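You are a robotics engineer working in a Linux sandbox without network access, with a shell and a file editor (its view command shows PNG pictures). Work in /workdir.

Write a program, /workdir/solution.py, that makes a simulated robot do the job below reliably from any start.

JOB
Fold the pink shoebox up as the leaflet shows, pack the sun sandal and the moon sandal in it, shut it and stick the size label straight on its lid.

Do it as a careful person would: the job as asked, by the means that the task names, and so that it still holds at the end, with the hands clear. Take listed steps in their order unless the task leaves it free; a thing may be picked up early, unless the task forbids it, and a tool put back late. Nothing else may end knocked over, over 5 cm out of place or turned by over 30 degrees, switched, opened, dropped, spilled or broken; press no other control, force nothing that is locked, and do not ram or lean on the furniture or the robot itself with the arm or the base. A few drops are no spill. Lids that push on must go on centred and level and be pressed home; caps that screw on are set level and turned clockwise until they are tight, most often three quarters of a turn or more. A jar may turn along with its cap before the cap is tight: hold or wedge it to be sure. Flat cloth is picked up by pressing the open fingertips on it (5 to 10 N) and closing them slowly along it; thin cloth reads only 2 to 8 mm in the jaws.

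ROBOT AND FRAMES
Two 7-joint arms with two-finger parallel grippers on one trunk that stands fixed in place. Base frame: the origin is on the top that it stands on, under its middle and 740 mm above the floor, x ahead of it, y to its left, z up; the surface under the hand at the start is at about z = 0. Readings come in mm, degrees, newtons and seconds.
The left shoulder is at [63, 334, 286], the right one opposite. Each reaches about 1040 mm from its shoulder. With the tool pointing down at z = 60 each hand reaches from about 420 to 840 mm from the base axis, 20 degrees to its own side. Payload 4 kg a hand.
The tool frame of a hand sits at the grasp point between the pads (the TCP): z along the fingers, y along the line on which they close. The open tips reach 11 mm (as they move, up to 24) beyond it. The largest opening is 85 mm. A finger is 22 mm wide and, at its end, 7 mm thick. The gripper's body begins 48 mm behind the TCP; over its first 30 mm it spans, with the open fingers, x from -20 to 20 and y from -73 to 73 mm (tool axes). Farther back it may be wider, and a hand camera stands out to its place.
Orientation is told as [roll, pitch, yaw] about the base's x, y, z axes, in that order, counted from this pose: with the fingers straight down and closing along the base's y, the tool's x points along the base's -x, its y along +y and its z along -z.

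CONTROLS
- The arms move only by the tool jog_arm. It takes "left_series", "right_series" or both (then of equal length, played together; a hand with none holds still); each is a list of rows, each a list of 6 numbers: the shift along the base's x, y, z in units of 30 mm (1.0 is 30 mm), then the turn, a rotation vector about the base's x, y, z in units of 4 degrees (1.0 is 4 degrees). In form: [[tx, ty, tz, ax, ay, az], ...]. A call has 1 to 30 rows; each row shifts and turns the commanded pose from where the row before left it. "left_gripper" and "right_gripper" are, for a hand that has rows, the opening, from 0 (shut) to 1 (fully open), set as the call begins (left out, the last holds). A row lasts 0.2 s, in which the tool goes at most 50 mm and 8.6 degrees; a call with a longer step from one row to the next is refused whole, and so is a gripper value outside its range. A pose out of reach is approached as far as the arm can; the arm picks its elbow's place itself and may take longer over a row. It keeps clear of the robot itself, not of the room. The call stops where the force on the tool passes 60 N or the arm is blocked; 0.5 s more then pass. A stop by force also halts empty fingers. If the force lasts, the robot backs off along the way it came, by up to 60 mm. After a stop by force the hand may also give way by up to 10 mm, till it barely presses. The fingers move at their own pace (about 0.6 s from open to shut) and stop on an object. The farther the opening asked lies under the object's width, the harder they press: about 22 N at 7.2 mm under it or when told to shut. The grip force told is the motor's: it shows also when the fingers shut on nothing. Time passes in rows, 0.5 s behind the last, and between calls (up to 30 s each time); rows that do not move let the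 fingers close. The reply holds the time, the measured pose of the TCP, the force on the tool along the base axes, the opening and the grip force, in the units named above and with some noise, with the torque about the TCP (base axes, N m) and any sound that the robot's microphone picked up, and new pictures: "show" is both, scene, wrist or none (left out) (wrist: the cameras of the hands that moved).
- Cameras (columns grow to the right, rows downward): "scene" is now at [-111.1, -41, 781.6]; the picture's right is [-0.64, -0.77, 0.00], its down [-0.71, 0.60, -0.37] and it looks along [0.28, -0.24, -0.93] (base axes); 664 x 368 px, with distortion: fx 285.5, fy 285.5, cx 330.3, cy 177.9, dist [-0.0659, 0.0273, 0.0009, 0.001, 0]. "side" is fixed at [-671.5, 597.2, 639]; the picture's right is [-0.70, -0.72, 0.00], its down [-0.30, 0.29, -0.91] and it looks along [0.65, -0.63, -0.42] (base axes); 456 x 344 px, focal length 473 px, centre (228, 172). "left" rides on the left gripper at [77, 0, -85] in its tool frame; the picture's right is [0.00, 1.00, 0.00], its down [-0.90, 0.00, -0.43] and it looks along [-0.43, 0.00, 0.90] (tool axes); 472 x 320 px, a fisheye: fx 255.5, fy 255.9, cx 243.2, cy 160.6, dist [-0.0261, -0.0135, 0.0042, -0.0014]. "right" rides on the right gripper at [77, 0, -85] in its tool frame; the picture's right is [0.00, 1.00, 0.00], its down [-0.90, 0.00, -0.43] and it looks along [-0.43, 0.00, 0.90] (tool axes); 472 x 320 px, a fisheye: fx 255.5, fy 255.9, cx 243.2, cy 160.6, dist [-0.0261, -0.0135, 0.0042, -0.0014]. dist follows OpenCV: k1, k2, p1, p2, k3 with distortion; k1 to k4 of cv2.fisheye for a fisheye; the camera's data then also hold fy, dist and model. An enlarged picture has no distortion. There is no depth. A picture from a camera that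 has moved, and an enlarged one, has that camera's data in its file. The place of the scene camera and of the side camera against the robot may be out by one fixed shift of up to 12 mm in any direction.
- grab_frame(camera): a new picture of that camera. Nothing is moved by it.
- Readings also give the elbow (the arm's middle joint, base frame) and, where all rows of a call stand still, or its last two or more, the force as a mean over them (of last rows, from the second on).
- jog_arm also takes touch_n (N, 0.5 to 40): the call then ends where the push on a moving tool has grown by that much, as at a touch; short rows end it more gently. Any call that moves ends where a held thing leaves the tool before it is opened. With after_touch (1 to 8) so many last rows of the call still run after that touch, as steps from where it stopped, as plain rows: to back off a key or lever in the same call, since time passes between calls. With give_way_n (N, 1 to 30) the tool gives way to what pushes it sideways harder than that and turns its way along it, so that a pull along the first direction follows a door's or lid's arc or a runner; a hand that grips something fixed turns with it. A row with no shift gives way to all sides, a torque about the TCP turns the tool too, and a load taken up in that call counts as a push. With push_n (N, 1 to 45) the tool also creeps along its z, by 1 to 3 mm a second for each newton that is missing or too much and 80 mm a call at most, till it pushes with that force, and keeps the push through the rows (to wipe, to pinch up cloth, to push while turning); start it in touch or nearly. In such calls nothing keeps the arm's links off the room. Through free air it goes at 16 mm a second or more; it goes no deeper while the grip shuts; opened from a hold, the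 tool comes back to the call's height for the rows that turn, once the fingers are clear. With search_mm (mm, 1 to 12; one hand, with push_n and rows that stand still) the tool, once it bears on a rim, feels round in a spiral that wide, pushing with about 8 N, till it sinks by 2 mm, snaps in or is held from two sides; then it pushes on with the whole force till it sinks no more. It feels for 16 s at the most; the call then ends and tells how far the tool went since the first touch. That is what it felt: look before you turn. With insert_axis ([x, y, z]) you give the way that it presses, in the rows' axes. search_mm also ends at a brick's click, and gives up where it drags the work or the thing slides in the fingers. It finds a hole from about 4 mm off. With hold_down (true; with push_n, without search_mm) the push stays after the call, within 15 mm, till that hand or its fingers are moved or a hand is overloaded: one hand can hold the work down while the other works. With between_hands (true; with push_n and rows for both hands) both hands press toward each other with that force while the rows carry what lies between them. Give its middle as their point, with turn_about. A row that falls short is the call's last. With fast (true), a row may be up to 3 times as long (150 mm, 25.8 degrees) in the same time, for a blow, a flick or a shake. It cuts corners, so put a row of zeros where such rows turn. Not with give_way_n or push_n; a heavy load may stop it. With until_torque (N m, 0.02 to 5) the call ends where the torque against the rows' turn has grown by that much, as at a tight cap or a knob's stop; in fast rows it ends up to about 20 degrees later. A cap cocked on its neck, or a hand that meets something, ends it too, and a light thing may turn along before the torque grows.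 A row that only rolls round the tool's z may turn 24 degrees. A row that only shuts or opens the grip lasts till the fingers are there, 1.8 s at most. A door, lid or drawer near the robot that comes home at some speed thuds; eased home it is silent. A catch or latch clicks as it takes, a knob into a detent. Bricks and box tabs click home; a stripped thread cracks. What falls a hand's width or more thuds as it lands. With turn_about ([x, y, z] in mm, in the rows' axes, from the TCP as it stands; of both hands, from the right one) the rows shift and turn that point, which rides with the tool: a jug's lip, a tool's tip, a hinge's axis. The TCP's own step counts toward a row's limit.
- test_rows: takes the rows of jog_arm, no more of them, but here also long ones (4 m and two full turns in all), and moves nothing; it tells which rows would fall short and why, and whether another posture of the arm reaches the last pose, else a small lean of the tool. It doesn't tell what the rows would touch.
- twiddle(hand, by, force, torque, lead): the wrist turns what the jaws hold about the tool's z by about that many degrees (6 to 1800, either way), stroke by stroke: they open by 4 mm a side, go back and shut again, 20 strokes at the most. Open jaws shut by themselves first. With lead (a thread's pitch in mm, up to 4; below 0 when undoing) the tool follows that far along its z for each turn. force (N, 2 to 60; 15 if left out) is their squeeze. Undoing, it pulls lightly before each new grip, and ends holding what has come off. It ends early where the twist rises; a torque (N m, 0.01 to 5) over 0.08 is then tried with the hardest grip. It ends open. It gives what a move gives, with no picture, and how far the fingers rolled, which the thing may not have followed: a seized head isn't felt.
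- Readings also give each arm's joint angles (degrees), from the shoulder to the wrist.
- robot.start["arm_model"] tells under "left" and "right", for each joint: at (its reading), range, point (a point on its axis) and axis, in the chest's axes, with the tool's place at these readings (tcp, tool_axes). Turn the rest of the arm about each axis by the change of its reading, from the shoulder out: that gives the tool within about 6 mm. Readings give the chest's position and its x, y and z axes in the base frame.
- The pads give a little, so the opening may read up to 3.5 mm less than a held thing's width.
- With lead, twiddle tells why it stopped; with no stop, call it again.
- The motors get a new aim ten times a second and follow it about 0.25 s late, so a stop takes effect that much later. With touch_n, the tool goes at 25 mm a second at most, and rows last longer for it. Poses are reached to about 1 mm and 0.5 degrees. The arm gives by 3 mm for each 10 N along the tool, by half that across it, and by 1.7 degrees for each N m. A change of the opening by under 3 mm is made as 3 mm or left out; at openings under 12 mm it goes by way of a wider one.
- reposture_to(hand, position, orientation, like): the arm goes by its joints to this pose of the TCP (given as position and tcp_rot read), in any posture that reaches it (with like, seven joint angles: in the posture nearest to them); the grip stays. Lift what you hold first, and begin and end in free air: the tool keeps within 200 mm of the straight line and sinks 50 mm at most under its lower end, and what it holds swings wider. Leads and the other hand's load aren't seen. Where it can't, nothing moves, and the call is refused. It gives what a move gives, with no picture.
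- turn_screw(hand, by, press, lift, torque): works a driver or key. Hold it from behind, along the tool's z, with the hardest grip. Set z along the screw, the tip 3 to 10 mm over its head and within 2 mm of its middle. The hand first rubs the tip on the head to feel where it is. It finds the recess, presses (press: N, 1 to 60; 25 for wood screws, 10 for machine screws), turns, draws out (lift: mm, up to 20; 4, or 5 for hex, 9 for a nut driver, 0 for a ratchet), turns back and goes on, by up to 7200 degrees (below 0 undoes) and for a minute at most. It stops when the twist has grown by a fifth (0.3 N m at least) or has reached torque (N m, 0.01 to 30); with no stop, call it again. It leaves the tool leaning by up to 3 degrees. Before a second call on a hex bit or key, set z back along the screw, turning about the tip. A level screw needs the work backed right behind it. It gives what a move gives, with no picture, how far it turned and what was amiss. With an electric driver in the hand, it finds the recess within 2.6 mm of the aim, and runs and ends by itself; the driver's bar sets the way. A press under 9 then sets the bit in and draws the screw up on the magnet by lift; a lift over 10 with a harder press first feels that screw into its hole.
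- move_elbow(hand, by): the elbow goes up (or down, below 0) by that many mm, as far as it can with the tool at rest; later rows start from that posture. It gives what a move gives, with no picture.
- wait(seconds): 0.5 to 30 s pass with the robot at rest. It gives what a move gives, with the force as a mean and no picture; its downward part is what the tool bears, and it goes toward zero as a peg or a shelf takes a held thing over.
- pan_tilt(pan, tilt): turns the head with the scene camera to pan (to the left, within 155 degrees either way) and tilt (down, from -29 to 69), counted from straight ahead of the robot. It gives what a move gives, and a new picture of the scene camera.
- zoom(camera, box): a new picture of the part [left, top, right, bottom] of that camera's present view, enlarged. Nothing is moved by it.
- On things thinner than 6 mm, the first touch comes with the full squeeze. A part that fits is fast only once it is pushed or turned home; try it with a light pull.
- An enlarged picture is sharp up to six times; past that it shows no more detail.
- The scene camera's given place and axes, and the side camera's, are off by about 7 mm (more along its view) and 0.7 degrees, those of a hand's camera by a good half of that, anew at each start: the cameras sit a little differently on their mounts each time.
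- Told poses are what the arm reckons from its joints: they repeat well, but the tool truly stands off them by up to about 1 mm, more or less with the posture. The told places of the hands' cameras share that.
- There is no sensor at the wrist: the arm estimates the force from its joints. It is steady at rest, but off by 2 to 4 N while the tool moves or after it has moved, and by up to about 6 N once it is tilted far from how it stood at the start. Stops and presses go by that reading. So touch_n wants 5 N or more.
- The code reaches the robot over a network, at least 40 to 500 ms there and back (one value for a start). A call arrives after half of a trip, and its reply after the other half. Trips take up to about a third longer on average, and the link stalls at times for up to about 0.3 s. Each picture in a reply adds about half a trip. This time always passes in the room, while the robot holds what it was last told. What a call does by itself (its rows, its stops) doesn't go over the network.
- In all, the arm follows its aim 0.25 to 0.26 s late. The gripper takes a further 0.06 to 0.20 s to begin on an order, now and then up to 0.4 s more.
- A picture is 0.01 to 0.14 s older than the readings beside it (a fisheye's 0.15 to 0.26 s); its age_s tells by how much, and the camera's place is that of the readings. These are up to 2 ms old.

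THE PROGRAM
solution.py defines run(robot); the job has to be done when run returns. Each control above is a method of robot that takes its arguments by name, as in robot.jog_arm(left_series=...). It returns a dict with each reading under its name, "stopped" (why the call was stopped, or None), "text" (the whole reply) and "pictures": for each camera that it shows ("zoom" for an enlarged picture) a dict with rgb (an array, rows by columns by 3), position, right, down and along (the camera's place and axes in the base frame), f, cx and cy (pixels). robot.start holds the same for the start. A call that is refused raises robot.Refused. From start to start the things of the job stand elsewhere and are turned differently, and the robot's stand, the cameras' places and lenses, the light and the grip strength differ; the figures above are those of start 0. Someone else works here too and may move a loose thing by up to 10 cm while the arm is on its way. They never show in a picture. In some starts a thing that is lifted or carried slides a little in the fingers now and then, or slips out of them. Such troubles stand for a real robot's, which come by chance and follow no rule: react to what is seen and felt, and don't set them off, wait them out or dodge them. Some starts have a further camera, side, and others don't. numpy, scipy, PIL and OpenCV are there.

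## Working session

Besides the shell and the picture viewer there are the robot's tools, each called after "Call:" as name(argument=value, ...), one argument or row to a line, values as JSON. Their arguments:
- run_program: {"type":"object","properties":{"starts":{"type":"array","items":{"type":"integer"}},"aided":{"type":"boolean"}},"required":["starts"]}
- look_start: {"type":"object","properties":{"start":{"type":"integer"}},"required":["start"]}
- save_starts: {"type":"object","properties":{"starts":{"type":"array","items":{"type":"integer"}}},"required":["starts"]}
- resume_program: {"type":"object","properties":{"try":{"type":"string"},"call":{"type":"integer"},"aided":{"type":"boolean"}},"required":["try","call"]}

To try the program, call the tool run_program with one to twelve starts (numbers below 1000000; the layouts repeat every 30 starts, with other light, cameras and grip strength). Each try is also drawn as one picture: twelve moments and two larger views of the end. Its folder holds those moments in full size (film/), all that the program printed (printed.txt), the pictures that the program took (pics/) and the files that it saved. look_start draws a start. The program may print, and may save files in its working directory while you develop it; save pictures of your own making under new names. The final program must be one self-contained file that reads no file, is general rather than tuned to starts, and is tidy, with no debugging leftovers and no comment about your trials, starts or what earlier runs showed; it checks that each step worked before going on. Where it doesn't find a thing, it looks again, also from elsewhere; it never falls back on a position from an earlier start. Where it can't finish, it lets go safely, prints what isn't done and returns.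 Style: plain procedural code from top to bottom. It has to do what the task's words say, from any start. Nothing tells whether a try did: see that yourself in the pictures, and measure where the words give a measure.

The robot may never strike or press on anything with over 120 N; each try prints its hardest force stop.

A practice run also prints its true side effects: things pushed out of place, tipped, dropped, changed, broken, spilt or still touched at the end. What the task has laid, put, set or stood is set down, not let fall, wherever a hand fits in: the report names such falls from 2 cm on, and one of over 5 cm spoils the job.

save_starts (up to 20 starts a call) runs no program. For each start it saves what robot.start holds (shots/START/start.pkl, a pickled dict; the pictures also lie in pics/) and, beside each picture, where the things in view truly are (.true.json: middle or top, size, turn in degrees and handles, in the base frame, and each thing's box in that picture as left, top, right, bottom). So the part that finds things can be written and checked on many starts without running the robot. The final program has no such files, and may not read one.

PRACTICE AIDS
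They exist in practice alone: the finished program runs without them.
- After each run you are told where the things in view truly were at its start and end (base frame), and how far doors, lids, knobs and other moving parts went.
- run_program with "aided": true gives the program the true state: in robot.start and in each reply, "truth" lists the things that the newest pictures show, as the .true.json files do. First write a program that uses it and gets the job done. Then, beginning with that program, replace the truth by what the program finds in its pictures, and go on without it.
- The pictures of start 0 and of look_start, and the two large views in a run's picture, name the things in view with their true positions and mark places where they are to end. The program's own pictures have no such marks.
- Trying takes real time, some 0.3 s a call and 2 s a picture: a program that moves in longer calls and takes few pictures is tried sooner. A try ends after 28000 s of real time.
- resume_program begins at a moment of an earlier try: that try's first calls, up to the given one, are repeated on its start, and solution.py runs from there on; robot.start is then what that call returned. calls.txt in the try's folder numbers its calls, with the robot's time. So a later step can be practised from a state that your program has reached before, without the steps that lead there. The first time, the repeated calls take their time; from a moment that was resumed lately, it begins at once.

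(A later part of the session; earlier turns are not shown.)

```bash
cd /workdir && cat src/b_arm.py
```

```text
# ---------------------------------------------------------------- the arms

SIDE = {'left': 1, 'right': -1}
SHOULDER = {'left': vec(60, 330, 285.7), 'right': vec(60, -330, 285.7)}
UPPER_ARM, FOREARM, HAND = 420.8, 314.4, 309.5
JOINT_HIGH = vec(175, 126, 175, 145, 175, 117, 175)
JOINT_LOW = vec(-175, -126, -175, 12, -175, -117, -175)
DOWN = np.diag([-1.0, 1.0, -1.0])
HEAD = vec(-110, 0, 790)
MAST = [prism(ORIGIN, [(52 * cos(a), 52 * sin(a)) for a in range(0, 360, 45)], 0, 85),
        prism(ORIGIN, rectangle(-120, 75, -34, 34), 80, 115),
        prism((vec(-5, 0, 100), turn(Y, -12)), rectangle(-25, 25, -25, 25), 0, 720),
        prism(ORIGIN, rectangle(-260, -50, -105, 105), 730, 950)]
FINGER_BALLS, HAND_BALLS = 4, 20
BULK = [0, 6, 7, 10, 11, 13, 14, 15, 17, 19, 21, 23]
CLUTTER_TOP = 75.0


def tip_reach(opening):
    """How far the fingertips stand beyond the TCP."""
    return np.sqrt(57.5 ** 2 - (opening / 2 - 5.7) ** 2) - 33.0


def tool_axes(along, across):
    """Tool axes with the fingers pointing along one direction and closing across another."""
    z = unit(along)
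    y = unit(across - z * (across @ z))
    return np.c_[np.cross(y, z), y, z]


def tip_at(point, axes, opening=0.0, x=0.0, y=0.0):
    """The tool pose that puts a spot on the end of the fingers at a point."""
    return point - axes @ vec(x, y, tip_reach(opening)), axes


def hand_balls(opening):
    """Balls (x, y, z, radius) in the tool frame that cover the hand, the fingers first."""
    pairs = [(0, opening / 2 + 2, 10, 12), (0, opening / 2 + 8, -15, 15), (0, opening / 4 + 30, -42, 18),
             (0, 50, -66, 21), (0, 22, -88, 25), (58, 28, -155, 27)]
    singles = [(0, 0, -74, 22), (0, 0, -124, 41), (-42, 0, -103, 23), (82, 0, -101, 21),
               (0, 0, -170, 40), (0, 0, -215, 40), (0, 0, -260, 48), (0, 0, -HAND, 58)]
    return np.array([(x, s * y, z, r) for x, y, z, r in pairs for s in (1, -1)] + singles, float)


def about_z(a):
    c, s, o = np.cos(a), np.sin(a), np.zeros_like(a)
    return np.stack([c, -s, o, s, c, o, o, o, o + 1], -1).reshape(np.shape(a) + (3, 3))


def about_y(a):
    c, s, o = np.cos(a), np.sin(a), np.zeros_like(a)
    return np.stack([c, o, s, o, o + 1, o, -s, o, c], -1).reshape(np.shape(a) + (3, 3))


def forward(hand, joints):
    """Elbow, wrist, TCP, tool axes and joint axes for any number of postures."""
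    s, a = SIDE[hand], np.radians(joints)
    frames = [about_z(-s * a[..., 0])]
    for i in range(1, 7):
        frames.append(frames[-1] @ (about_y(a[..., i]) if i % 2 else about_z(s * a[..., i])))
    elbow = SHOULDER[hand] + UPPER_ARM * frames[1][..., 2]
    wrist = elbow + FOREARM * frames[3][..., 2]
    spindles = [f[..., 1] if i % 2 else (s if i else -s) * f[..., 2] for i, f in enumerate(frames)]
    return elbow, wrist, wrist + HAND * frames[6][..., 2], frames[6] * (-1, -1, 1), np.stack(spindles, -2)


def postures(hand, position, axes, twist, flip):
    """Joint angles for tool poses, given the upper arm's twist and the way the wrist bends."""
    s = SIDE[hand]
    w = position - HAND * axes[..., 2] - SHOULDER[hand]
    a4 = np.arccos(np.clip((np.sum(w * w, -1) - UPPER_ARM ** 2 - FOREARM ** 2)
                           / (2 * UPPER_ARM * FOREARM), -1, 1))
    a3 = np.full_like(a4, s * np.radians(twist))
    x, y = FOREARM * np.sin(a4) * np.cos(a3), FOREARM * np.sin(a4) * np.sin(a3)
    z = UPPER_ARM + FOREARM * np.cos(a4)
    a2 = np.arccos(np.clip(w[..., 2] / np.hypot(x, z), -1, 1)) - np.arctan2(x, z)
    a1 = np.arctan2(w[..., 1], w[..., 0]) - np.arctan2(y, x * np.cos(a2) + z * np.sin(a2))
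    rest = np.swapaxes(about_z(a1) @ about_y(a2) @ about_z(a3) @ about_y(a4), -1, -2) @ (axes * (-1, -1, 1))
    a5 = np.arctan2(flip * rest[..., 1, 2], flip * rest[..., 0, 2])
    a6 = flip * np.arccos(np.clip(rest[..., 2, 2], -1, 1))
    a7 = np.arctan2(flip * rest[..., 2, 1], -flip * rest[..., 2, 0])
    return wrap(np.degrees(np.stack([-s * a1, a2, s * a3, a4, s * a5, a6, s * a7], -1)))


def follow(hand, joints, position, axes):
    """The postures that small jogs to these poses lead to, and by how much they miss them."""
    for _ in range(2):
        elbow, wrist, tcp, now, spindles = forward(hand, joints)
        pivots = np.stack([np.broadcast_to(SHOULDER[hand], tcp.shape)] * 3 + [elbow] + [wrist] * 3, 1)
        jacobian = np.concatenate([np.cross(spindles, tcp[:, None] - pivots) / 300, spindles], 2)
        error = np.c_[(position - tcp) / 300, np.cross(now, axes, axis=1).sum(2) / 2]
        square = np.swapaxes(jacobian, 1, 2) @ jacobian + 1e-4 * np.eye(6)
        joints = joints + np.degrees(jacobian @ np.linalg.solve(square, error[..., None]))[..., 0]
    return joints, 300 * np.linalg.norm(error, axis=1)


def arm_balls(hand, joints, opening=85.0):
    """Centres and radii of balls that cover the hand, the arm and what the hand carries."""
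    elbow, wrist, tcp, axes, _ = forward(hand, joints)
    local = np.vstack([hand_balls(opening), WORLD['load'][hand]])
    riding = tcp[..., None, :] + local[:, :3] @ np.swapaxes(axes, -1, -2)
    links = [wrist + share * (elbow - wrist) for share in (0.25, 0.5, 0.75, 1)]
    links += [elbow + share * (SHOULDER[hand] - elbow) for share in (0.2, 0.4, 0.6, 0.8, 1)]
    links += [np.broadcast_to(SHOULDER[hand] - drop * Z, tcp.shape) for drop in (70, 130, 190, 250)]
    centres = np.concatenate([riding[..., :HAND_BALLS, :], np.stack(links, -2), riding[..., HAND_BALLS:, :]], -2)
    radii = np.r_[local[:HAND_BALLS, 3], 45, 46, 52, 68, 56, 50, 50, 56, 66, 54, 52, 52, 52, local[HAND_BALLS:, 3]]
    return centres, radii


def gap_between(a, b):
    """The least gap between each set of balls in a and all the balls in b."""
    ours, others = np.float32(a[0]).reshape(-1, 3), np.float32(b[0]).reshape(-1, 3)
    gaps = -2 * others @ ours.T + np.sum(ours ** 2, 1) + np.sum(others ** 2, 1)[:, None]
    gaps = np.sqrt(np.abs(gaps)) - np.resize(np.float32(b[1]), (len(others), 1))
    return (gaps.min(0).reshape(a[0].shape[:-1]) - a[1]).min(-1)


def free_space(points, mast=MAST):
    """How far points are from the mast, the room and the things on the table."""
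    points = np.float32(points)
    cells = np.clip(cell_of(points) + 0.5, 0, len(GRID) - 1).astype(int)
    room = np.hypot(WORLD['elbow room'][cells[..., 1], cells[..., 0]], np.maximum(points[..., 2] - CLUTTER_TOP, 0))
    for solid in mast + list(WORLD['solids'].values()):
        room = np.minimum(room, distance_to(solid, points))
    return room


def beside_post(hand, points):
    """How far points are from the post that an arm stands on."""
    off = points - SHOULDER[hand]
    return np.sqrt(off[..., 0] ** 2 + off[..., 1] ** 2 + np.maximum(off[..., 2], 0) ** 2) - 58


def clearance(hand, balls, card, fingers_touch):
    """The least room that each posture leaves; card may be passed more closely than hard things."""
    centres, radii = np.float32(balls[0]), np.float32(balls[1])
    loose, far = np.r_[:HAND_BALLS + 7, HAND_BALLS + 13:len(radii)], np.r_[:HAND_BALLS, HAND_BALLS + 13:len(radii)]
    room = np.minimum((beside_post(hand, centres[..., far, :]) - radii[far]).min(-1),
                      (beside_post(OTHER[hand], centres[..., loose, :]) - radii[loose]).min(-1) - 8)
    body = slice(FINGER_BALLS, HAND_BALLS + 4)
    room = np.minimum(room, (centres[..., body, 2] - radii[body]).min(-1) + 8)
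    room = np.minimum(room, (free_space(centres[..., loose, :]) - radii[loose]).min(-1))
    if len(WORLD['load'][hand]):
        room = np.minimum(room, 10 - distance_to(WORLD['table'], centres[..., HAND_BALLS + 13:, :]).max(-1))
    near = np.r_[FINGER_BALLS if fingers_touch else 0:HAND_BALLS + 2, HAND_BALLS + 13:len(radii)]
    for solid in card:
        room = np.minimum(room, (distance_to(solid, centres[..., near, :]) - radii[near]).min(-1) + 5 + 7 * fingers_touch)
    return room


# ---------------------------------------------------------------- moving

def note(reply):
    if 'left_position' in reply:
        WORLD['reading'] = reply
    WORLD['clicks'] += any(line.startswith('heard') and 'click' in line for line in reply.get('text', '').split('\n'))
    return reply


def reading(hand, name):
    return np.array(WORLD['reading'][f'{hand}_{name}'], float)


def tool_pose(hand):
    axes = Rotation.from_euler('xyz', reading(hand, 'tcp_rot'), degrees=True).as_matrix() @ DOWN
    return reading(hand, 'position'), axes


def pause(seconds):
    note(WORLD['robot'].wait(seconds=seconds))


def jog_rows(start, poses, step):
    rows = []
    for pose in poses:
        shift = pose[0] - start[0]
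        twist = np.degrees(Rotation.from_matrix(pose[1] @ start[1].T).as_rotvec())
        count = int(max(np.linalg.norm(shift) / step, np.linalg.norm(twist) / 8)) + 1
        rows += [(np.r_[shift / 30, twist / 4] / count, blend(start, pose, (i + 1) / count)) for i in range(count)]
        start = pose
    return rows


def move(hand, poses, step=25.0, opening=None, **options):
    """Jog a hand through poses, by at most step mm a row. Returns why it stopped early, if it did."""
    rows = jog_rows(WORLD['aim'][hand], poses, step)
    grip = {} if opening is None else {f'{hand}_gripper': opening / 85}
    while rows:
        series = {f'{hand}_series': [row.tolist() for row, _ in rows[:30]]}
        stopped = note(WORLD['robot'].jog_arm(**series, **grip, **options))['stopped']
        grip = {}
        if stopped:
            WORLD['aim'][hand] = tool_pose(hand)
            if 'held thing' not in stopped or len(WORLD['load'][hand]):
                return stopped
            done = int(np.argmin([np.linalg.norm(pose[0] - tool_pose(hand)[0]) for _, pose in rows[:30]]))
            rows = jog_rows(WORLD['aim'][hand], [pose for _, pose in rows[min(done + 1, len(rows) - 1):]], 45)
        else:
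            WORLD['aim'][hand], rows = rows[:30][-1][1], rows[30:]
    if np.linalg.norm(WORLD['aim'][hand][0] - tool_pose(hand)[0]) > 20:
        WORLD['aim'][hand] = tool_pose(hand)
        return 'it fell short'
    return None


def set_opening(hand, opening):
    move(hand, [WORLD['aim'][hand]], opening=opening)


def joint_span(a, b):
    return np.abs((b - a) * (1.5, 1.5, 1, 1, 0.6, 0.8, 0.5)).max(-1)


def elbow_room(hand, joints, blocker):
    """How far the arm, as it is now, would be from everything in each of some postures."""
    balls = arm_balls(hand, joints, float(reading(hand, 'opening')))
    return np.minimum(clearance(hand, balls, box_solids(), False), gap_between(balls, blocker))


def free_legs(hand, starts, ends, blocker, margin):
    """Which straight joint-space legs keep the margin from everything."""
    starts, ends = np.broadcast_arrays(np.atleast_2d(starts), np.atleast_2d(ends))
    free = np.ones(len(starts), bool)
    for count in (7, int(joint_span(starts, ends).max() / 4) + 3):
        if free.any():
            joints = starts[free, None] + np.linspace(0, 1, count)[1:, None] * (ends - starts)[free, None]
            free[free] = elbow_room(hand, joints, blocker).min(1) > margin
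    return free


def route(hand, start, goal, other_joints, apart):
    """Postures that lead from start to goal past everything, or None."""
    if joint_span(start, goal) < 0.5:
        return []
    blocker = arm_balls(OTHER[hand], other_joints, float(reading(OTHER[hand], 'opening')))
    ends = arm_balls(hand, np.array([start, goal]), float(reading(hand, 'opening')))
    gaps = gap_between(ends, blocker)
    room = np.minimum(clearance(hand, ends, box_solids(), False), gaps)
    if room[1] < 0 or gaps[1] < apart:
        return None
    margin = min(25.0, room.min() - 3)
    if free_legs(hand, start, goal, blocker, margin)[0]:
        return [goal]
    random, trees = WORLD['random'], ([[start]], [[goal]])
    for spread in (12, 25, 40, 40, 55, 55):
        vias = start + random.uniform(0, 1, (500, 1)) * (goal - start) + random.normal(0, spread, (500, 7))
        vias = np.clip(vias - vec(0, spread / 2, 0, spread / 2, 0, 0, 0), JOINT_LOW + 8, JOINT_HIGH - 8)
        vias = vias[(vias[:, 1] > -40) & (np.abs(vias[:, 5]) > 12) & (elbow_room(hand, vias, blocker) > margin + 10)]
        vias = vias[np.argsort(joint_span(start, vias) + joint_span(vias, goal))[:80]]
        out, back = (branches(hand, tree, vias, blocker, margin) for tree in trees)
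        for i in sorted(set(out) & set(back), key=lambda i: (len(out[i] + back[i]), i))[:1]:
            return out[i][1:] + back[i][-2::-1]
    return None


def branches(hand, tree, vias, blocker, margin):
    """Grow a tree of paths to postures, from its root or else from its nearest end. Returns the new paths by posture."""
    nearest, paths = joint_span(vias[:, None], np.array([path[-1] for path in tree])).argmin(1), {}
    for origins in (nearest, 0 * nearest)[:1 + nearest.any()]:
        free = free_legs(hand, np.array([tree[i][-1] for i in origins]), vias, blocker, margin) if len(vias) else []
        paths.update({i: tree[origins[i]] + [vias[i]] for i in np.nonzero(free)[0]})
    tree += paths.values()
    return paths


def reposture(hand, start, goal):
    """Go along a straight joint-space leg, in pieces over which the tool keeps near a line. Returns whether it arrived."""
    track = forward(hand, start + np.linspace(0, 1, 11)[:, None] * (goal - start))[2]
    bulge = np.linalg.norm(track - np.linspace(track[0], track[-1], 11), axis=1).max()
    if bulge < 110 and track[:, 2].min() > min(track[0, 2], track[-1, 2]) - 30:
        position, axes = forward(hand, goal)[2:4]
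        orientation = Rotation.from_matrix(axes @ DOWN).as_euler('xyz', degrees=True)
        try:
            stopped = note(WORLD['robot'].reposture_to(hand=hand, position=position.tolist(),
                                                       orientation=orientation.tolist(), like=goal.tolist()))['stopped']
            WORLD['aim'][hand] = tool_pose(hand) if stopped else (position, axes)
            return not stopped
        except WORLD['robot'].Refused:
            if joint_span(start, goal) < 30:
                return False
    return reposture(hand, start, (start + goal) / 2) and reposture(hand, (start + goal) / 2, goal)


def rests(hand):
    """Ways for a hand that has nothing to do: stay, or wait high up and out of the head's view."""
    now = reading(hand, 'joint angles')
    joints = np.array([now] + [(swing, lean, 0, bend, 0, min(110, 180 - lean - bend), np.clip(now[6], -150, 150))
                               for swing in range(-160, 161, 20) for lean, bend in ((5, 90), (20, 70), (-15, 95))])
    centres, radii = arm_balls(hand, joints)
    room = clearance(hand, (centres, radii), box_solids(), False)
    costs = 0.15 * joint_span(now, joints) + np.maximum(0, 60 - room)
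    costs[0] = 0
    if 'box' in WORLD:
        sight = np.linspace(HEAD, WORLD['box'][0], 10), np.linspace(0, 200, 10)
        costs += 0.5 * np.maximum(0, -gap_between((centres[:, :HAND_BALLS + 7], radii[:HAND_BALLS + 7]), sight))
    return [{'hand': hand, 'joints': joints[i], 'balls': (centres[i:i + 1], radii), 'cost': costs[i]}
            for i in np.argsort(costs) if i == 0 or room[i] > 25]


def itinerary(goals):
    """Legs that bring both arms to their goal postures, one arm at a time, or None."""
    orders = [[(hand, goals[hand]), (OTHER[hand], goals[OTHER[hand]])] for hand in HANDS]
    for hand in HANDS:
        busy = arm_balls(OTHER[hand], np.linspace(reading(OTHER[hand], 'joint angles'), goals[OTHER[hand]], 6))
        aside = [rest['joints'] for rest in rests(hand) if gap_between(rest['balls'], busy).min() > 70]
        orders += [[(hand, joints), (OTHER[hand], goals[OTHER[hand]]), (hand, goals[hand])] for joints in aside[:1]]
    for order in orders:
        now, legs = {hand: reading(hand, 'joint angles') for hand in HANDS}, []
        for hand, goal in order:
            settled = joint_span(now[OTHER[hand]], goals[OTHER[hand]]) < 0.5
            stops = route(hand, now[hand], goal, now[OTHER[hand]], 0 if settled else 45)
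            if stops is None:
                break
            legs += [(hand, a, b) for a, b in zip([now[hand]] + stops, stops)]
            now[hand] = goal
        else:
            return legs
    return None


def way(poses, opening=0.0, cost=0.0, hands=HANDS, touch=True, **details):
    """One manner of doing a stroke: the tool poses from its start in free air to its end."""
    return {'poses': poses, 'opening': opening, 'cost': cost, 'hands': hands, 'touch': touch, **details}


def evenly(poses, count):
    """Positions and axes at even steps along a list of poses."""
    positions = np.array([pose[0] for pose in poses + poses[-1:]])
    turns = Rotation.from_matrix(np.array([pose[1] for pose in poses + poses[-1:]]))
    twists = (turns[1:] * turns[:-1].inv()).as_rotvec()
    lengths = np.linalg.norm(np.diff(positions, axis=0), axis=1) + 200 * np.linalg.norm(twists, axis=1) + 1e-6
    marks = np.interp(np.linspace(0, lengths.sum(), count), np.r_[0, np.cumsum(lengths)], np.arange(len(positions)))
    index = np.minimum(marks.astype(int), len(poses) - 1)
    share = (marks - index)[:, None]
    return (positions[index] + share * (positions[index + 1] - positions[index]),
            (Rotation.from_rotvec(share * twists[index]) * turns[index]).as_matrix())


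def options(hand, ways, frame, card, from_here=False):
    """The ways that this hand can go through, each with a posture to start in, the best first."""
    ways = [w for w in ways if w['hands'] == (hand,) or hand in w['hands'] and not len(WORLD['load'][hand])]
    if not ways:
        return []
    count = int(np.clip(max(len(jog_rows(w['poses'][0], w['poses'], 30)) for w in ways[:3]), 3, 70))
    tracks = [evenly([compose(frame, pose) for pose in w['poses']], count) for w in ways]
    positions, axes = np.array([t[0] for t in tracks]), np.array([t[1] for t in tracks])
    now = reading(hand, 'joint angles')
    seeds = [np.tile(now, (len(ways), 1))] if from_here else [
        postures(hand, positions[:, 0], axes[:, 0], twist, flip)
        for twist in (0, 30, -30, 65, -65) for flip in (1, -1)]
    index, joints = np.tile(np.arange(len(ways)), len(seeds)), np.concatenate(seeds)[:, None]
    for i in range(count):
        reached, miss = follow(hand, joints[:, -1], positions[index, i], axes[index, i])
        good = ((miss < 10) & (np.abs(reached - joints[:, -1]).max(1) < 35)
                & np.all((reached > JOINT_LOW + 2) & (reached < JOINT_HIGH - 2), 1))
        index, joints = index[good], np.concatenate([joints, reached[:, None]], 1)[good]
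        if not len(index):
            return []
    joints = joints[:, 1:]
    centres, radii = arm_balls(hand, joints, ways[0]['opening'])
    room = clearance(hand, (centres, radii), card, ways[0]['touch']).min(1)
    slack = np.minimum(joints - JOINT_LOW, JOINT_HIGH - joints).min(1)
    costs = (np.array([w['cost'] for w in ways])[index] + np.maximum(0, 35 - room)
             + np.maximum(0, vec(15, 15, 15, 6, 25, 12, 25) - slack).sum(1) + 0.1 * np.abs(joints[:, 0, 2])
             + np.maximum(0, 20 - np.abs(joints[..., 5]).min(1)) + 0.06 * joint_span(now, joints[:, 0]))
    return [{**ways[index[i]], 'hand': hand, 'joints': joints[i, 0], 'last': joints[i, -1], 'room': room[i],
             'balls': (centres[i], radii), 'cost': costs[i]} for i in np.argsort(costs) if room[i] > 8]


def pairings(ways, helps=None, frame=ORIGIN, card=None, help_card=None):
    """Pairs of a way for one hand and a way for the other that keep clear of each other, the best first."""
    card = box_solids() if card is None else card
    found = []
    for hand in HANDS:
        works = options(hand, ways, frame, card)[:60]
        if not works:
            continue
        helpers = rests(OTHER[hand]) if helps is None else options(
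            OTHER[hand], helps, frame, card if help_card is None else help_card)[:250]
        if not helpers:
            continue
        middles = np.array([h['balls'][0][len(h['balls'][0]) // 2, BULK] for h in helpers]), helpers[0]['balls'][1][BULK]
        for work in works:
            if len(found) > 5 and work['cost'] + helpers[0]['cost'] > sorted(f[0] for f in found)[5]:
                break
            rough = gap_between(middles, (work['balls'][0][::3, BULK], work['balls'][1][BULK]))
            ranks = np.array([h['cost'] for h in helpers]) + np.maximum(0, 45 - rough)
            for i in [i for i in np.argsort(ranks) if rough[i] > 12][:4]:
                gap = gap_between(helpers[i]['balls'], work['balls']).min()
                if gap > 12:
                    found.append((work['cost'] + helpers[i]['cost'] + max(0, 45 - gap), work, helpers[i]))
                    break
    return sorted(found, key=lambda pairing: pairing[0])


def get_ready(found):
    """Bring both hands to the start of the best pairing that can be reached. Returns its two ways."""
    for _, work, helper in found[:1] + found[:6]:
        legs = itinerary({w['hand']: w['joints'] for w in (work, helper)})
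        if legs is not None and all(reposture(*part) for part in legs):
            return work, helper
    raise RuntimeError('the hands find no way to the work')
```

```bash
cd /workdir && cat src/f_label.py src/g_main.py
```

```text
# ---------------------------------------------------------------- the label

LABEL_HALF, LABEL_BEND, LID_TOP = 46.0, 15.3, 68.6
LABEL_SPOT = level_pose(18, 1, 0, LID_TOP)
LABEL_BALLS = np.array([(x, y, 0, 16) for x in (-34, 0, 34) for y in (-34, 0, 34)], float)


def bent_up(grip, angle):
    return compose(swung(-LABEL_BEND * Y, X, -angle), grip)


def peel_ways(side, spin, slant):
    """Ways to pinch a free corner of the label, curl it off its backing and lift it, in the label's frame."""
    along = cos(slant) * Y - side * sin(slant) * X
    grip = tip_at(vec(side * (32 - 4 * sin(2 * slant)), -33 - 4 * abs(sin(2 * slant)), 0), tool_axes(along, spin * Z))
    ways = []
    for angle in (30, 20, 42, 54):
        pose = bent_up(grip, angle)
        under = shifted(pose, -Z * (3 + max(0, (31 * sin(angle) - 16) / cos(angle))))
        curled = compose(swung(side * LABEL_BEND * X, Y, -15 * side), pose)
        legs = [leg([backed(shifted(under, -30 * Y), 50), shifted(under, -30 * Y), under], 10, opening=32),
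                leg([pose], 4), leg([pose], opening=0), leg([curled, shifted(curled, 12 * Z)], 3),
                leg([shifted(pose, (40 + 70 * sin(angle)) * Z)], 10)]
        ways.append(stroke([legs], abs(angle - 35) / 4 + abs(slant) / 4, grip=grip, side=side, slant=slant, tag=(side, spin, slant, angle)))
    return ways


def lay_ways(peel):
    """The edge that is far from the fingers is set on the lid first, then the label is let down about it.
    Until then it sags, most of all about the bend behind the pinched corner."""
    sideways = peel['slant'] > 50
    quarter = level_pose(0, 0, 90 * peel['side'] * sideways)
    spot, grip = compose(LABEL_SPOT, quarter), compose(inverse(quarter), peel['grip'])
    ways, side = [], -peel['side'] if sideways else peel['side']
    for angle, droop in ((35, 15), (50, 11), (62, 7)):
        def at(slope, roll=0.0):
            held = compose(swung(side * LABEL_BEND * X, Y, side * roll), bent_up(grip, angle - slope))
            return compose(spot, compose(swung(LABEL_HALF * Y, X, -slope), held))

        sag, roll = (droop / 2, droop) if sideways else (droop, droop / 2)
        poses = [at(angle + sag, roll)] + [at(a) for a in np.linspace(angle, 0, 6)]
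        away = shifted(poses[-1], spot[1] @ (0, -30, 12))
        legs = [leg([shifted(poses[0], 45 * Z), shifted(poses[0], 8 * Z)], 8), leg(poses, 4),
                leg(poses[-1:], opening=20, rest=0.5), leg([away], 3), leg([backed(away, 60)], 10)]
        sheet = shifted(compose(spot, swung(LABEL_HALF * Y, X, -angle - sag)), 45 * Z)
        ways.append(stroke([legs], peel['cost'] + (angle - 35) / 3, hands=(peel['hand'],), peel=peel,
                           sheet=compose(sheet, inverse(quarter)), tag=(peel['tag'], angle)))
    return ways


def label_job():
    peels = [WORLD['peel']] if WORLD['peel'] else [
        peel for hand, *pinch in itertools.product(HANDS, (1, -1), (1, -1), (0, 20, -20, 45, 60, 75))
        for peel in without(['size label'], options, hand, peel_ways(*pinch), WORLD['things']['size label'], [])[:1]]
    ways = [w for peel in sorted(peels, key=lambda peel: peel['cost'])[:14] for w in lay_ways(peel)]
    return {**job_of(ways, None, {'labelled': 1}, PANELS), 'do': lay_label if WORLD['peel'] else peel_label}


def peel_label(task, found):
    peel, start = found[0][1]['peel'], WORLD['things']['size label']
    hand = get_ready(without(['size label'], pairings, [peel], None, start))[0]['hand']
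    if not glance('size label', hand) or strayed(WORLD['things']['size label'], start, LABEL) > 15:
        seek('size label')
        return
    if not run_legs(hand, peel['acts'][0], WORLD['things']['size label']):
        draw_back(hand)
    WORLD['load'][hand] = np.c_[place(inverse(peel['grip']), LABEL_BALLS[:, :3]), LABEL_BALLS[:, 3]]
    WORLD['peel'] = peel


def lay_label(task, found):
    """Hold the label over the lid, see with the other hand how it sits in the fingers, and lay it on."""
    watches = look_ways(place(LABEL_SPOT, (0, 20, 80)), 230)
    for watch in watches:
        watch['cost'] += 40 * watch['poses'][0][1][1] @ GAZE
    lay = line_up(lay_ways(WORLD['peel']), watches)
    hand, sheet = lay['hand'], compose(WORLD['box'], lay['sheet'])
    seen = find_sheet(hand_picture(OTHER[hand]), sheet) or find_sheet(close_up(place(sheet, at_height(2 * LABEL, 0))), sheet)
    feeder = WORLD['things']['size label'][0]
    left_behind = not seen and find_label(look_over(feeder, 230) or [hand_picture(OTHER[hand])], patch(feeder * (1, 1, 0), 170, 2))
    if not left_behind:
        slip = compose(inverse(seen), sheet) if seen and strayed(seen, sheet, LABEL) > 8 else ORIGIN
        ways = lay_ways({**WORLD['peel'], 'grip': compose(slip, WORLD['peel']['grip'])})
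        lay = get_ready(pairings(ways, None, WORLD['box'], []))[0]
    WORLD['load'][hand], WORLD['peel'] = NOTHING, None
    if left_behind:
        set_opening(hand, 32)
        note_thing('size label', left_behind)
        return
    play(lay, {'hand': OTHER[hand]})
    look_at_box()
    spot = compose(WORLD['box'], LABEL_SPOT)
    pictures = look_over(spot[0], 230) + [close_up(place(spot, at_height(2 * LABEL, 0)))]
    label = next(filter(None, (find_sheet(picture, spot) for picture in pictures)), None)
    if not label:
        raise RuntimeError('the label is not on the lid')
    WORLD['folds']['labelled'], WORLD['label spot'] = 1, compose(inverse(WORLD['box']), label)


def rub_job():
    """Dab the label down all over, from the edge that was laid first to the corner that was held."""
    ways = []
    for spin, tilt in itertools.product(range(0, 360, 45), (0, 15, -15, 30, -30)):
        dabs = [standing_on(place(WORLD['label spot'], (x, y, 0)), turn(Z, spin) @ turn(Y, tilt) @ DOWN)
                for y in (30, 0, -28) for x in (-30, 0, 30)]
        legs = [leg([backed(dabs[0], 80), shifted(dabs[0], 12 * Z)], opening=0)]
        legs += [leg([shifted(dab, vec(0, 8, 14)), dab], 12, then=partial(press_once, force=8)) for dab in dabs]
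        ways.append(stroke([legs + [leg([backed(dabs[-1], 80)])]], abs(tilt) / 2, tag=(spin, tilt)))
    return job_of(ways, None, {'rubbed': 1}, LID)
# ---------------------------------------------------------------- the job

def tasks_left():
    """What has still to be done by how far the box has come, in order. A task is a job's maker and its arguments."""
    folds = WORLD['folds']
    ears_in = {wall: max(folds[wall + ' ear', side] for side in (1, -1)) > 30 for wall in ('front', 'back')}
    if folds['front'] < 84 and not ears_in['front']:
        yield front_wall_job,
    if folds['back'] < 52 and not ears_in['back']:
        yield tuck_lift_job if folds['tuck'] < 58 and folds['back'] < 10 else back_wall_job,
    for side, wall in itertools.product((1, -1), ('front', 'back')):
        if folds['outer', side] < 25 and folds[wall + ' ear', side] < 62:
            yield ear_job, wall, side
    for side in (1, -1):
        if folds['outer', side] < 80:
            yield side_crease_job if folds['outer', side] < 25 else side_roll_job, side
    if not folds['sun sandal']:
        yield pack_job, 'sun sandal'
    if not folds['moon sandal']:
        yield (pack_job, 'moon sandal') if folds['nudged'] else (nudge_job,)
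    for side in (1, -1):
        if folds['wing', side] < 80 and folds['lid'] < 0:
            yield wing_job, side
    if folds['lid'] < 86:
        yield raise_lid_job if folds['lid'] < 0 else tuck_in_job if folds['lid'] < 58 else press_lid_job,
    if not folds['rubbed']:
        yield rub_job if folds['labelled'] else label_job,


def next_task():
    return next(tasks_left(), None)


def coming_jobs():
    """The jobs that are left, each as it will be if those before it go well."""
    folds, jobs = dict(WORLD['folds']), []
    while next_task():
        jobs.append(job_for(next_task()))
        WORLD['folds'].update(jobs[-1]['after'])
    WORLD['folds'] = folds
    return jobs[:1] + [job for job in jobs[1:] if job['ways']]


def work():
    """Do one task after another; what is next follows each time from how the box is seen to be."""
    tries = {}
    while task := next_task():
        tries[task] = tries.get(task, 0) + 1
        if tries[task] > 6:
            raise RuntimeError('a step does not come off, however often it is tried')
        try:
            jobs = coming_jobs()
            jobs[0]['do'](task, settle_box(task, jobs))
        except (RuntimeError, WORLD['robot'].Refused) as trouble:
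            print(f'Trying again: {trouble}.')
            WORLD['aim'] = {hand: tool_pose(hand) for hand in HANDS}


def clear_hands():
    """Set down what is still held and take both hands well away from the work."""
    for hand in HANDS:
        WORLD['aim'][hand] = pose = tool_pose(hand)
        if len(WORLD['load'][hand]):
            move(hand, [(pose[0] * (1, 1, 0), pose[1])], 5, touch_n=8)
            WORLD['load'][hand] = NOTHING
            set_opening(hand, 60)
            move(hand, [pose], 15)
    for pair in itertools.product(*(rests(hand)[1:4] for hand in HANDS)):
        legs = itinerary({rest['hand']: rest['joints'] for rest in pair})
        if legs is not None and all(reposture(*part) for part in legs):
            return


def begin(robot):
    WORLD.update(robot=robot, load=dict.fromkeys(HANDS, NOTHING), solids={}, things={}, plan={}, tints={}, poster=[],
                 folds=dict.fromkeys([*PANELS, *SANDALS, 'nudged', 'labelled', 'rubbed'], 0.0), clicks=0, fuss=0,
                 peel=None,
                 mounts={camera: np.zeros(6) for camera in ('scene',) + HANDS}, random=np.random.default_rng(0))
    WORLD['label spot'] = LABEL_SPOT
    note(robot.start)
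    WORLD['aim'] = {hand: tool_pose(hand) for hand in HANDS}


def run(robot):
    begin(robot)
    try:
        survey()
        work()
    except (RuntimeError, robot.Refused) as trouble:
        steps = (' '.join([maker.__name__[:-4].replace('_', ' '), *map(str, details)]) for maker, *details in tasks_left())
        print(f'Stopped: {trouble}. Not done: {", ".join(steps)}.')
    if 'table' in WORLD:
        clear_hands()
```

```bash
cd /workdir && cat src/d_place.py src/e_shift.py
```

```text
# ---------------------------------------------------------------- where to work

TOOL_LINE, TOOL_RADII = vec(12, -65, -140, -220, -HAND), vec(12, 32, 45, 42, 58, 48, 68)


def thinned(points, step):
    """The indices of points that are kept when only one is left in each cube of this size."""
    return np.sort(np.unique(np.round(points / step), axis=0, return_index=True)[1])


def box_points(changes):
    """Points along the card's edges, in the box's frame, for each of some changes to its folds."""
    points = np.vstack([place(pose, at_height(along_edges(PANELS[name][3], 3), 0)) for folds in changes
                        for name, pose in panel_poses({**WORLD['folds'], **folds}).items()])
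    points = points[np.argsort(-np.linalg.norm(points - points.mean(0), axis=1))]
    return points[thinned(points, 55)]


def spread_over(spots, points):
    """Points of the box's frame for each of many spots (x, y, yaw) of the box."""
    turned = points.reshape(-1, 3) @ about_z(-np.radians(spots[:, 2]))
    return (turned + (spots * (1, 1, 0))[:, None]).reshape((len(spots),) + points.shape)


def spaces_at(spots, points):
    """The room that each point of the card has at each spot; what lies flat may reach under the robot's feet."""
    world, high = spread_over(spots, points), points[:, 2] > 6
    space = free_space(world, [])
    space[:, ~high] = np.minimum(space[:, ~high], 45 - distance_to(WORLD['table'], world[:, ~high]))
    space[:, high] = np.minimum(space[:, high], beside_posts(world[:, high]))
    return space


def room_at(spots, points):
    """The least room that the card has at each spot."""
    room = -distance_to(WORLD['table'], spread_over(spots, at_height(PANELS['base'][3], 0))).max(1)
    for some in np.array_split(points, 6):
        alive = room > -30
        room[alive] = np.minimum(room[alive], spaces_at(spots[alive], some).min(1))
    return room


def crowding(spots, points):
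    """How much of the card comes how close to other things at each spot; one point that touches counts 1."""
    return np.sum(np.maximum(0, 1 - spaces_at(spots, points) / 32) ** 2, 1)


def beside_posts(points):
    """How far points are from the robot's three posts."""
    return np.min([beside_post(hand, points) for hand in HANDS] + [distance_to(solid, points) for solid in MAST], 0)


def rough_reach(hand, ways, spots, count):
    """A quick guess at each way's cost at each spot, with the balls of the arm halfway through it."""
    ways = [w for w in ways if hand in w['hands']]
    if not ways:
        return np.zeros(0, int), np.zeros(0), np.zeros((0, count, len(TOOL_RADII), 3))
    tracks = [evenly(w['poses'], count) for w in ways]
    lines = np.array([positions[:, None] + TOOL_LINE[:, None] * axes[:, None, :, 2] for positions, axes in tracks])
    kept = thinned(lines[:, :, ::4].reshape(len(ways), -1), 30)
    lines = spread_over(spots, lines[kept])
    span = np.linalg.norm(lines[..., -1, :] - SHOULDER[hand], axis=-1)
    spot, index = np.nonzero(np.all((span > 255) & (span < 728), -1))
    lines, span = lines[spot, index], span[spot, index][..., None]
    out = (lines[..., -1, :] - SHOULDER[hand]) / span
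    ahead = (span ** 2 + UPPER_ARM ** 2 - FOREARM ** 2) / (2 * span)
    rise = np.sqrt((UPPER_ARM ** 2 - ahead ** 2) / (1.0001 - out[..., 2:] ** 2))
    elbow = SHOULDER[hand] + ahead * out + rise * (Z - out[..., 2:] * out)
    forearm, tool = lines[..., -1, :] - elbow, lines[..., 0, :] - lines[..., -1, :]
    bend = np.degrees(np.arccos(np.clip(np.sum(forearm * tool, -1) / FOREARM / np.ptp(TOOL_LINE), -1, 1))).max(1)
    centres = np.concatenate([lines, np.stack([elbow + forearm / 2, elbow], -2)], -2)
    room = (np.minimum(free_space(centres), beside_posts(centres)) - TOOL_RADII).min((1, 2))
    costs = (np.array([w['cost'] for w in ways])[kept][index] + np.maximum(0, 45 - room) + np.maximum(0, bend - 103)
             + np.maximum(0, span.max((1, 2)) - 700) / 2 + np.maximum(0, 290 - span.min((1, 2))) / 3)
    good = (room > 10) & (bend < 116)
    return spot[good], costs[good], centres[good]


def rough_costs(job, spots):
    """A quick guess at how awkward a job is at each spot."""
    costs = np.full(len(spots), np.inf)
    for hand in HANDS:
        spot, cost, centres = rough_reach(hand, job['ways'], spots, 8)
        if job['holds']:
            other_spot, other_cost, others = rough_reach(OTHER[hand], job['holds'], spots, 3)
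            first, last = np.searchsorted(other_spot, spot), np.searchsorted(other_spot, spot, 'right')
            work = np.repeat(np.arange(len(spot)), last - first)
            held = np.arange(len(work)) - np.cumsum(last - first)[work] + last[work]
            a, b = np.float32(centres[:, 1::2].reshape(len(spot), 28, 3))[work], np.float32(others[:, 1])[held]
            squares = np.sum(a ** 2, -1)[:, :, None] + np.sum(b ** 2, -1)[:, None] - 2 * a @ np.swapaxes(b, 1, 2)
            gap = ((np.sqrt(np.abs(squares)) - TOOL_RADII).min(2) - np.tile(TOOL_RADII, 4)).min(1)
            spot, cost = spot[work], cost[work] + other_cost[held] + np.where(gap > 15, np.maximum(0, 60 - gap), np.inf)
        np.minimum.at(costs, spot, cost)
    return costs


SPOT_STEP, SPOT_SCALE = vec(20, 20, 10), vec(1, 1, 5)
LATTICE = np.stack(np.mgrid[-28:29, -28:29, -18:19], -1).reshape(-1, 3)


def box_spot():
    return vec(*WORLD['box'][0][:2], yaw_of(WORLD['box']))


def without(names, action, *arguments):
    """Work something out as if some things were not on the table."""
    solids = WORLD['solids']
    WORLD['solids'] = {name: solid for name, solid in solids.items() if name not in names}
    try:
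        return action(*arguments)
    finally:
        WORLD['solids'] = solids


def travels():
    """The spots that the box can slide to, the length of the way to each, and the spot before it on that way."""
    spots = box_spot() + LATTICE * SPOT_STEP
    room = room_at(spots, box_points([{}]))
    kept = room > min(0, room[len(room) // 2] - 12)
    a, b = KDTree(LATTICE[kept]).query_pairs(1.8, output_type='ndarray').T
    spots, room = spots[kept], room[kept]
    lengths = np.linalg.norm((spots[a] - spots[b]) * SPOT_SCALE, axis=1) * (1 + np.maximum(0, 40 - room[a] - room[b]) / 10)
    graph = sparse.csr_matrix((lengths, (a, b)), (len(spots),) * 2)
    return spots, *sparse.csgraph.dijkstra(graph, False, kept[:len(kept) // 2].sum(), True)


def path_to(goal):
    """Spots, from the present one on, between which the box can slide straight."""
    spots, far, before = travels()
    chain = [np.argmin(np.linalg.norm(wrap_spots(spots - goal) * SPOT_SCALE, axis=1) + 0.1 * far)]
    while before[chain[0]] >= 0:
        chain.insert(0, before[chain[0]])
    chain, points = list(spots[chain]), box_points([{}])
    chain.append(chain[-1] + wrap_spots(goal - chain[-1]))
    path = [chain.pop(0)]
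    while chain:
        needs = np.minimum.accumulate(np.minimum(room_at(np.array(path[-1:] + chain), points), 18))[1:] - 4
        rooms = [room_at(np.linspace(path[-1], spot, 12), points).min() for spot in chain]
        last = np.max(np.nonzero(rooms >= needs)[0], initial=0)
        path, chain = path + [chain[last]], chain[last + 1:]


def wrap_spots(spots):
    return np.concatenate([spots[..., :2], wrap(spots[..., 2:])], -1)


def along_path(path, share, count):
    """Spots at even steps along the first share of a path."""
    marks = np.r_[0, np.cumsum(np.linalg.norm(np.diff(path, axis=0) * SPOT_SCALE, axis=1))]
    return np.stack([np.interp(np.linspace(0, share * marks[-1], count), marks, column) for column in path.T], -1)


def pairings_at(spot, jobs):
    """The pairings for the first of some jobs if the box stood at a spot; none unless the others can be done there too."""
    box, folds = WORLD['box'], WORLD['folds']
    for job in jobs[::-1]:
        WORLD.update(box=level_pose(*spot), folds=job['folds'])
        job = job_for(job['task'])
        found = pairings(job['ways'], job['holds'], WORLD['box'], job['card'], job['swept'])
        if not found:
            break
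    WORLD.update(box=box, folds=folds)
    return found


def apart(spots, others):
    """How far each of some spots is from each of some others."""
    return np.linalg.norm(wrap_spots(spots[..., None, :] - others) * SPOT_SCALE, axis=-1)


def table_spots(count):
    """Spots drawn by chance from the part of the table that the arms reach."""
    spots = WORLD['random'].uniform((-700, -900, -180), (900, 900, 180), (count, 3))
    return spots[distance_to(WORLD['table'], spots * (1, 1, 0)) < -60]


def spot_costs(job, spots):
    room = without(SANDALS, room_at, spots, job['spread'])
    costs = np.where(room > 5, np.maximum(0, 25 - room) / 2 + WORLD['fuss'] * (room_at(spots, job['spread']) < 5), np.inf)
    costs[room > 5] += without(SANDALS, rough_costs, job, spots[room > 5])
    return costs


def best_of(spots, costs, check, wanted):
    """The index of the best spot that passes a full check, and the pairings that the check gave."""
    costs, plans = costs.copy(), []
    for _ in range(25):
        if len(plans) == wanted or not np.isfinite(costs).any():
            break
        best = np.argmin(costs)
        found = check(spots[best])
        plans += [(costs[best] + pairing[0] / 2, best, found) for pairing in found[:1]]
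        costs += (2 if found else 8) * (apart(spots[best], spots) < 70)
        costs[best] = np.inf
    return min(plans, key=lambda plan: plan[0])[1:] if plans else (None, [])


def at_one_spot(jobs):
    """The first job, with those after it if the box can hardly be moved between them."""
    return jobs[:4] if len(jobs) > 1 and jobs[0]['folds']['lid'] < 5 < jobs[1]['folds']['lid'] else jobs[:1]


def plan_spots(jobs):
    """A spot for each of the coming jobs, with few moves between them, and the pairing for the first."""
    near, far, _ = without(SANDALS, travels)
    stages, later, later_costs, toll = [], np.zeros((0, 3)), np.zeros(0), 0
    for job in jobs[::-1]:
        fresh = WORLD['random'].permutation(near[np.isfinite(far)]) if job is jobs[0] else table_spots(120000)
        fresh = fresh[without(SANDALS, room_at, fresh, job['spread']) > 5]
        fresh = fresh[np.argsort(apart(box_spot(), fresh) * WORLD['random'].uniform(0.2, 1, len(fresh)))[:400]]
        spots = np.vstack([box_spot(), fresh, later[:250]])
        costs, nexts = spot_costs(job, spots), None
        if len(later):
            lengths = apart(spots, later)
            onward = later_costs + lengths / 40 + toll * (lengths > 0)
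            costs, nexts = costs + onward.min(1), onward.argmin(1)
        toll = 12 if job['folds']['lid'] < 5 else 80
        if job is jobs[0]:
            lengths = far[KDTree(near * SPOT_SCALE).query((box_spot() + wrap_spots(spots - box_spot())) * SPOT_SCALE)[1]]
            costs += lengths / 40 + toll * (apart(box_spot(), spots) > 0)
        order = np.argsort(costs)[:np.isfinite(costs).sum()]
        later, later_costs = spots[order], costs[order]
        stages = [(later, nexts[order])] + stages if nexts is not None else [(later, order)]
    for together in (at_one_spot(jobs), jobs[:1]):
        index, found = best_of(later, later_costs, lambda spot: without(SANDALS, pairings_at, spot, together), 3)
        if found:
            break
    else:
        raise RuntimeError('there is no place on the table where the hands can do it')
    plan = []
    for spots, nexts in stages:
        plan, index = plan + [spots[index]], nexts[index]
    return plan, found[0]
# ---------------------------------------------------------------- moving the box about

PUSH_RADIUS, DRAG_RADIUS, DRAG_FORCE = 80.0, 200.0, 12.0


def handles():
    """Pinches on standing card by which the box can be slid, each with a cost."""
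    folds, spots = WORLD['folds'], []
    if folds['front'] > 65 and folds['lid'] < 40:
        spots = [('front', (u, -104), -Y) for u in (35, -35)]
        spots += [(('outer', side), (side * 134, -30), side * X) for side in (1, -1) if folds['outer', side] > 80]
    elif folds['back'] < 10 and folds['tuck'] > 55:
        spots = [('tuck', (u, TUCK_END - 28), Y) for u in (0, 40, -40)]
    return [(pinch_on(name, {}, spot, out, spin, lean), abs(lean) / 3 + abs(spot[0]) / 10)
            for (name, spot, out), spin, lean in itertools.product(spots, (1, -1), (0, 15, -15, 30, -30, 42, -42))]


def beside_lid(grip):
    """Whether the hand keeps off a raised lid on its way into a pinch."""
    balls = hand_balls(40)[FINGER_BALLS:]
    centres = np.array([place(compose(WORLD['box'], backed(grip, by)), balls[:, :3]) for by in (0, 35, 70)])
    return WORLD['folds']['lid'] < 5 or all((distance_to(solid, centres) - balls[:, 3]).min() > 0
                                            for solid in box_solids(but=set(PANELS) - set(LID)))


def slide_box(path):
    """Take the box by standing card and slide it along a path, or part of it. Returns whether a hand could."""
    for share in (1, 0.6, 0.3):
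        spots, ways = along_path(path, share, 16), []
        for number, (grip, cost) in enumerate(handles()):
            poses = [compose(level_pose(*spot), grip) for spot in spots]
            if beside_lid(grip):
                ways.append(way([backed(poses[0], 70)] + poses + [backed(poses[-1], 70)], 40, cost, number=number, tag=share))
        found = pairings(ways, card=[])
        if found:
            work, _ = get_ready(found)
            if look_at_box() < 15 and len(handles()) > work['number']:
                spots += np.linspace(wrap_spots(box_spot() - spots[0]), 0, len(spots))
                poses = [compose(inverse(WORLD['box']), compose(level_pose(*spot), handles()[work['number']][0])) for spot in spots]
                if not run_legs(work['hand'], [leg([backed(poses[0], 70), poses[0]], opening=40), leg(poses[:1], opening=0),
                                               leg(poses, 15), leg(poses[-1:], opening=40), leg([backed(poses[-1], 70)])], WORLD['box']):
                    draw_back(work['hand'])
                WORLD['box'] = level_pose(*spots[-1])
                look_at_box(doubt=10)
            return True
    return False


def dragged(pad, shifts, middle, radius):
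    """The spots that the box goes through when a finger takes a pad of its card along by each of some shifts.
    The wider the radius at which the table's friction acts, the less it turns."""
    tracks = [np.tile(box_spot(), (len(shifts), 1))]
    for _ in range(6):
        axes = about_z(np.radians(tracks[-1][:, 2]))
        arms = axes @ (pad - middle) * (1, 1, 0)
        twists = np.cross(arms, shifts / 6)[:, 2] / (radius ** 2 + np.sum(arms ** 2, 1))
        tracks.append(tracks[-1] + shifts / 6 + (axes - about_z(twists) @ axes) @ pad + np.degrees(twists)[:, None] * Z)
    return np.stack(tracks, 1)


def good_shifts(goal, trials, radius):
    """Of some shifts for each of some pads, those that bring the box nearer to a spot: pad, shift and end, the best first."""
    points, found = box_points([{}]), []
    middle = points.mean(0) * (1, 1, 0)

    def errors(spots):
        return np.hypot(np.linalg.norm(spread_over(spots, middle) - place(level_pose(*goal), middle), axis=1),
                        7 * wrap(spots[:, 2] - goal[2]))

    usual = crowding(np.array([box_spot(), goal]), points).max()
    for pad, shifts in trials:
        tracks = dragged(pad, shifts, middle, radius)
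        crowds = crowding(tracks[:, 1:].reshape(-1, 3), points).reshape(len(shifts), -1)
        left = (errors(tracks[:, -1]) / errors(tracks[:, 0])
                + np.maximum(0, crowds.max(1) - usual) / 3 + crowds[:, -1] / (20 + 20 * usual))
        for best in {np.argmin(left), np.argmin(left + np.linalg.norm(shifts, axis=1) // 120)}:
            found.append((left[best], pad, shifts[best], tracks[best, -1]))
    return [shift[1:] for shift in sorted(found, key=lambda shift: shift[0]) if shift[0] < 0.96]


def push_box(goal):
    """Push on a wall of the finished tray so that it slides and turns toward a spot. Returns whether a hand could."""
    pads = [(vec(u, end * (WALL_V + 1), 30), -end * Y) for u in (-65, 0, 65) for end in (1, -1)]
    pads += [(vec(side * (SIDE_U + 1), v, 30), -side * X) for v in (-40, 0, 40) for side in (1, -1)]
    trials = [(pad, np.array([length * WORLD['box'][1] @ turn(Z, slant) @ inward
                              for slant in range(-24, 25, 8) for length in range(10, 120, 10)])) for pad, inward in pads]
    for pad, shift, end in good_shifts(goal, trials, PUSH_RADIUS):
        ways, ahead = [], unit(shift)
        for spin, tilt, lean in itertools.product((1, -1), (10, 25), (0, 15, -15)):
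            first = edge_at(place(WORLD['box'], pad), pusher(ahead, spin, tilt, lean), ahead)
            before, last, after = (shifted(first, by) for by in (-20 * ahead, shift, shift - 20 * ahead))
            ways.append(stroke([[leg([backed(before, 80), before], opening=0), leg([last], 8), leg([after, backed(after, 80)])]],
                               abs(lean) / 3, tag=(pad, spin, tilt, lean)))
        found = pairings(ways)
        if found:
            work, _ = get_ready(found)
            if look_at_box() < 15 and run_legs(work['hand'], work['acts'][0], ORIGIN):
                WORLD['box'] = level_pose(*end)
                look_at_box(doubt=30)
            return True
    return False


def drag_box(goal):
    """Press shut fingers on flat card and draw it over the table toward a spot. Returns whether a hand could."""
    poses, random, trials = panel_poses(WORLD['folds']), WORLD['random'], []
    flats = [prism(ORIGIN, PANELS[name][3], -99, 99) for name in PANELS if np.abs(poses[name][0]).max() < 12]
    pads = vec(*itertools.product((-195, -125, -55, 0, 55, 125, 195), (-95, -25, 25, 95, 170, 215, 280), [CARD]))
    for pad in pads[np.min([distance_to(flat, pads) for flat in flats], 0) < -20]:
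        wanted = place(level_pose(*goal), pad) - place(WORLD['box'], pad)
        shifts = random.uniform(0.2, 1.4, (150, 1)) * wanted + random.normal(0, apart(goal, box_spot()) / 3, (150, 3)) * (1, 1, 0)
        trials.append((pad, shifts / np.maximum(1, np.linalg.norm(shifts, axis=1) / random.uniform(120, 300, 150))[:, None]))
    for pad, shift, end in good_shifts(goal, trials, DRAG_RADIUS):
        ways = []
        for spin, tilt, lean in itertools.product((1, -1), (-15, 0, -30, 15), (0, 15, -15, 30, -30)):
            first = standing_on(place(WORLD['box'], pad), pusher(unit(shift), spin, tilt, lean))
            poses = [backed(first, 80), first, shifted(first, shift), backed(shifted(first, shift + 20 * Z), 90)]
            ways.append(way(poses, 0, abs(tilt + 12) / 3 + abs(lean) / 3, touch=False, tag=(pad, spin, tilt, lean)))
        found = pairings(ways)
        if found:
            work, _ = get_ready(found)
            hand, poses = work['hand'], work['poses']
            if look_at_box() < 15:
                move(hand, [shifted(poses[1], 2 * Z)], opening=0)
                press_down(hand, DRAG_FORCE)
                move(hand, [shifted(WORLD['aim'][hand], shift)], 10, push_n=DRAG_FORCE, insert_axis=[0, 0, -1])
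                share = (tool_pose(hand)[0] - poses[1][0]) @ shift / (shift @ shift)
                WORLD['aim'][hand] = tool_pose(hand)
                let_up(hand, 30)
                move(hand, [backed(tool_pose(hand), 90)])
                WORLD['box'] = blend(WORLD['box'], level_pose(*end), share)
                look_at_box(doubt=10 + np.linalg.norm(shift) / 6)
            return True
    return False


def clear_sandals(path, plan, jobs, pairing):
    """Lay aside the sandals that are in the way of the box or of the hands."""
    spreads = [(along_path(path, 1, 20), box_points([{}]))] + [(spot[None], job['spread']) for spot, job in zip(plan, jobs)]
    swept = np.vstack([spread_over(spots, share * points).reshape(-1, 3) for spots, points in spreads for share in (1, 0.6)])
    centres = np.vstack([swept] + [w['balls'][0].reshape(-1, 3) for w in pairing[1:]])
    radii = np.concatenate([0 * swept[:, 0]] + [np.resize(w['balls'][1], w['balls'][0].size // 3) for w in pairing[1:]])
    low = centres[:, 2] - radii < np.where(radii > 0, 60, 200)
    for name in SANDALS:
        if name in WORLD['solids'] and (distance_to(WORLD['solids'][name], centres) - radii).min() < (12 if WORLD['fuss'] else 40):
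            lay_aside(name, (centres[low] * (1, 1, 0), radii[low]))
    WORLD['fuss'] = 30


def settle_box(task, jobs):
    """See to it that the box stands where a task can be done. Returns the pairings for it there."""
    goal = WORLD['plan'].get(task)
    goal = goal if goal is not None and apart(goal, box_spot()) < 40 else None
    for attempt in range(12):
        here = box_spot()
        off = np.inf if goal is None else apart(goal, here)
        if off < 40 + 6 * attempt or (attempt == 0 and WORLD['plan'] and spot_costs(jobs[0], here[None]) < 10):
            together = at_one_spot(jobs) if attempt < 3 else jobs[:1]
            found = pairings_at(here, together) if room_at(here[None], jobs[0]['spread']) > 0 else []
            if found and (attempt or found[0][0] < 65):
                return found
        if goal is None or attempt == 0 or off < 8:
            plan, pairing = plan_spots(jobs[:8] if WORLD['plan'] else jobs)
            goal, WORLD['plan'] = plan[0], {job['task']: spot for job, spot in zip(jobs, plan)}
            clear_sandals(without(SANDALS, path_to, goal), plan, jobs, pairing)
        if apart(goal, box_spot()) >= 8:
            path = without(SANDALS, path_to, goal)
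            if not (slide_box(path) or (push_box if WORLD['folds']['outer', -1] > 80 else drag_box)(path[1])):
                goal = None
    raise RuntimeError('the box does not come to a place where the hands can work on it')
```

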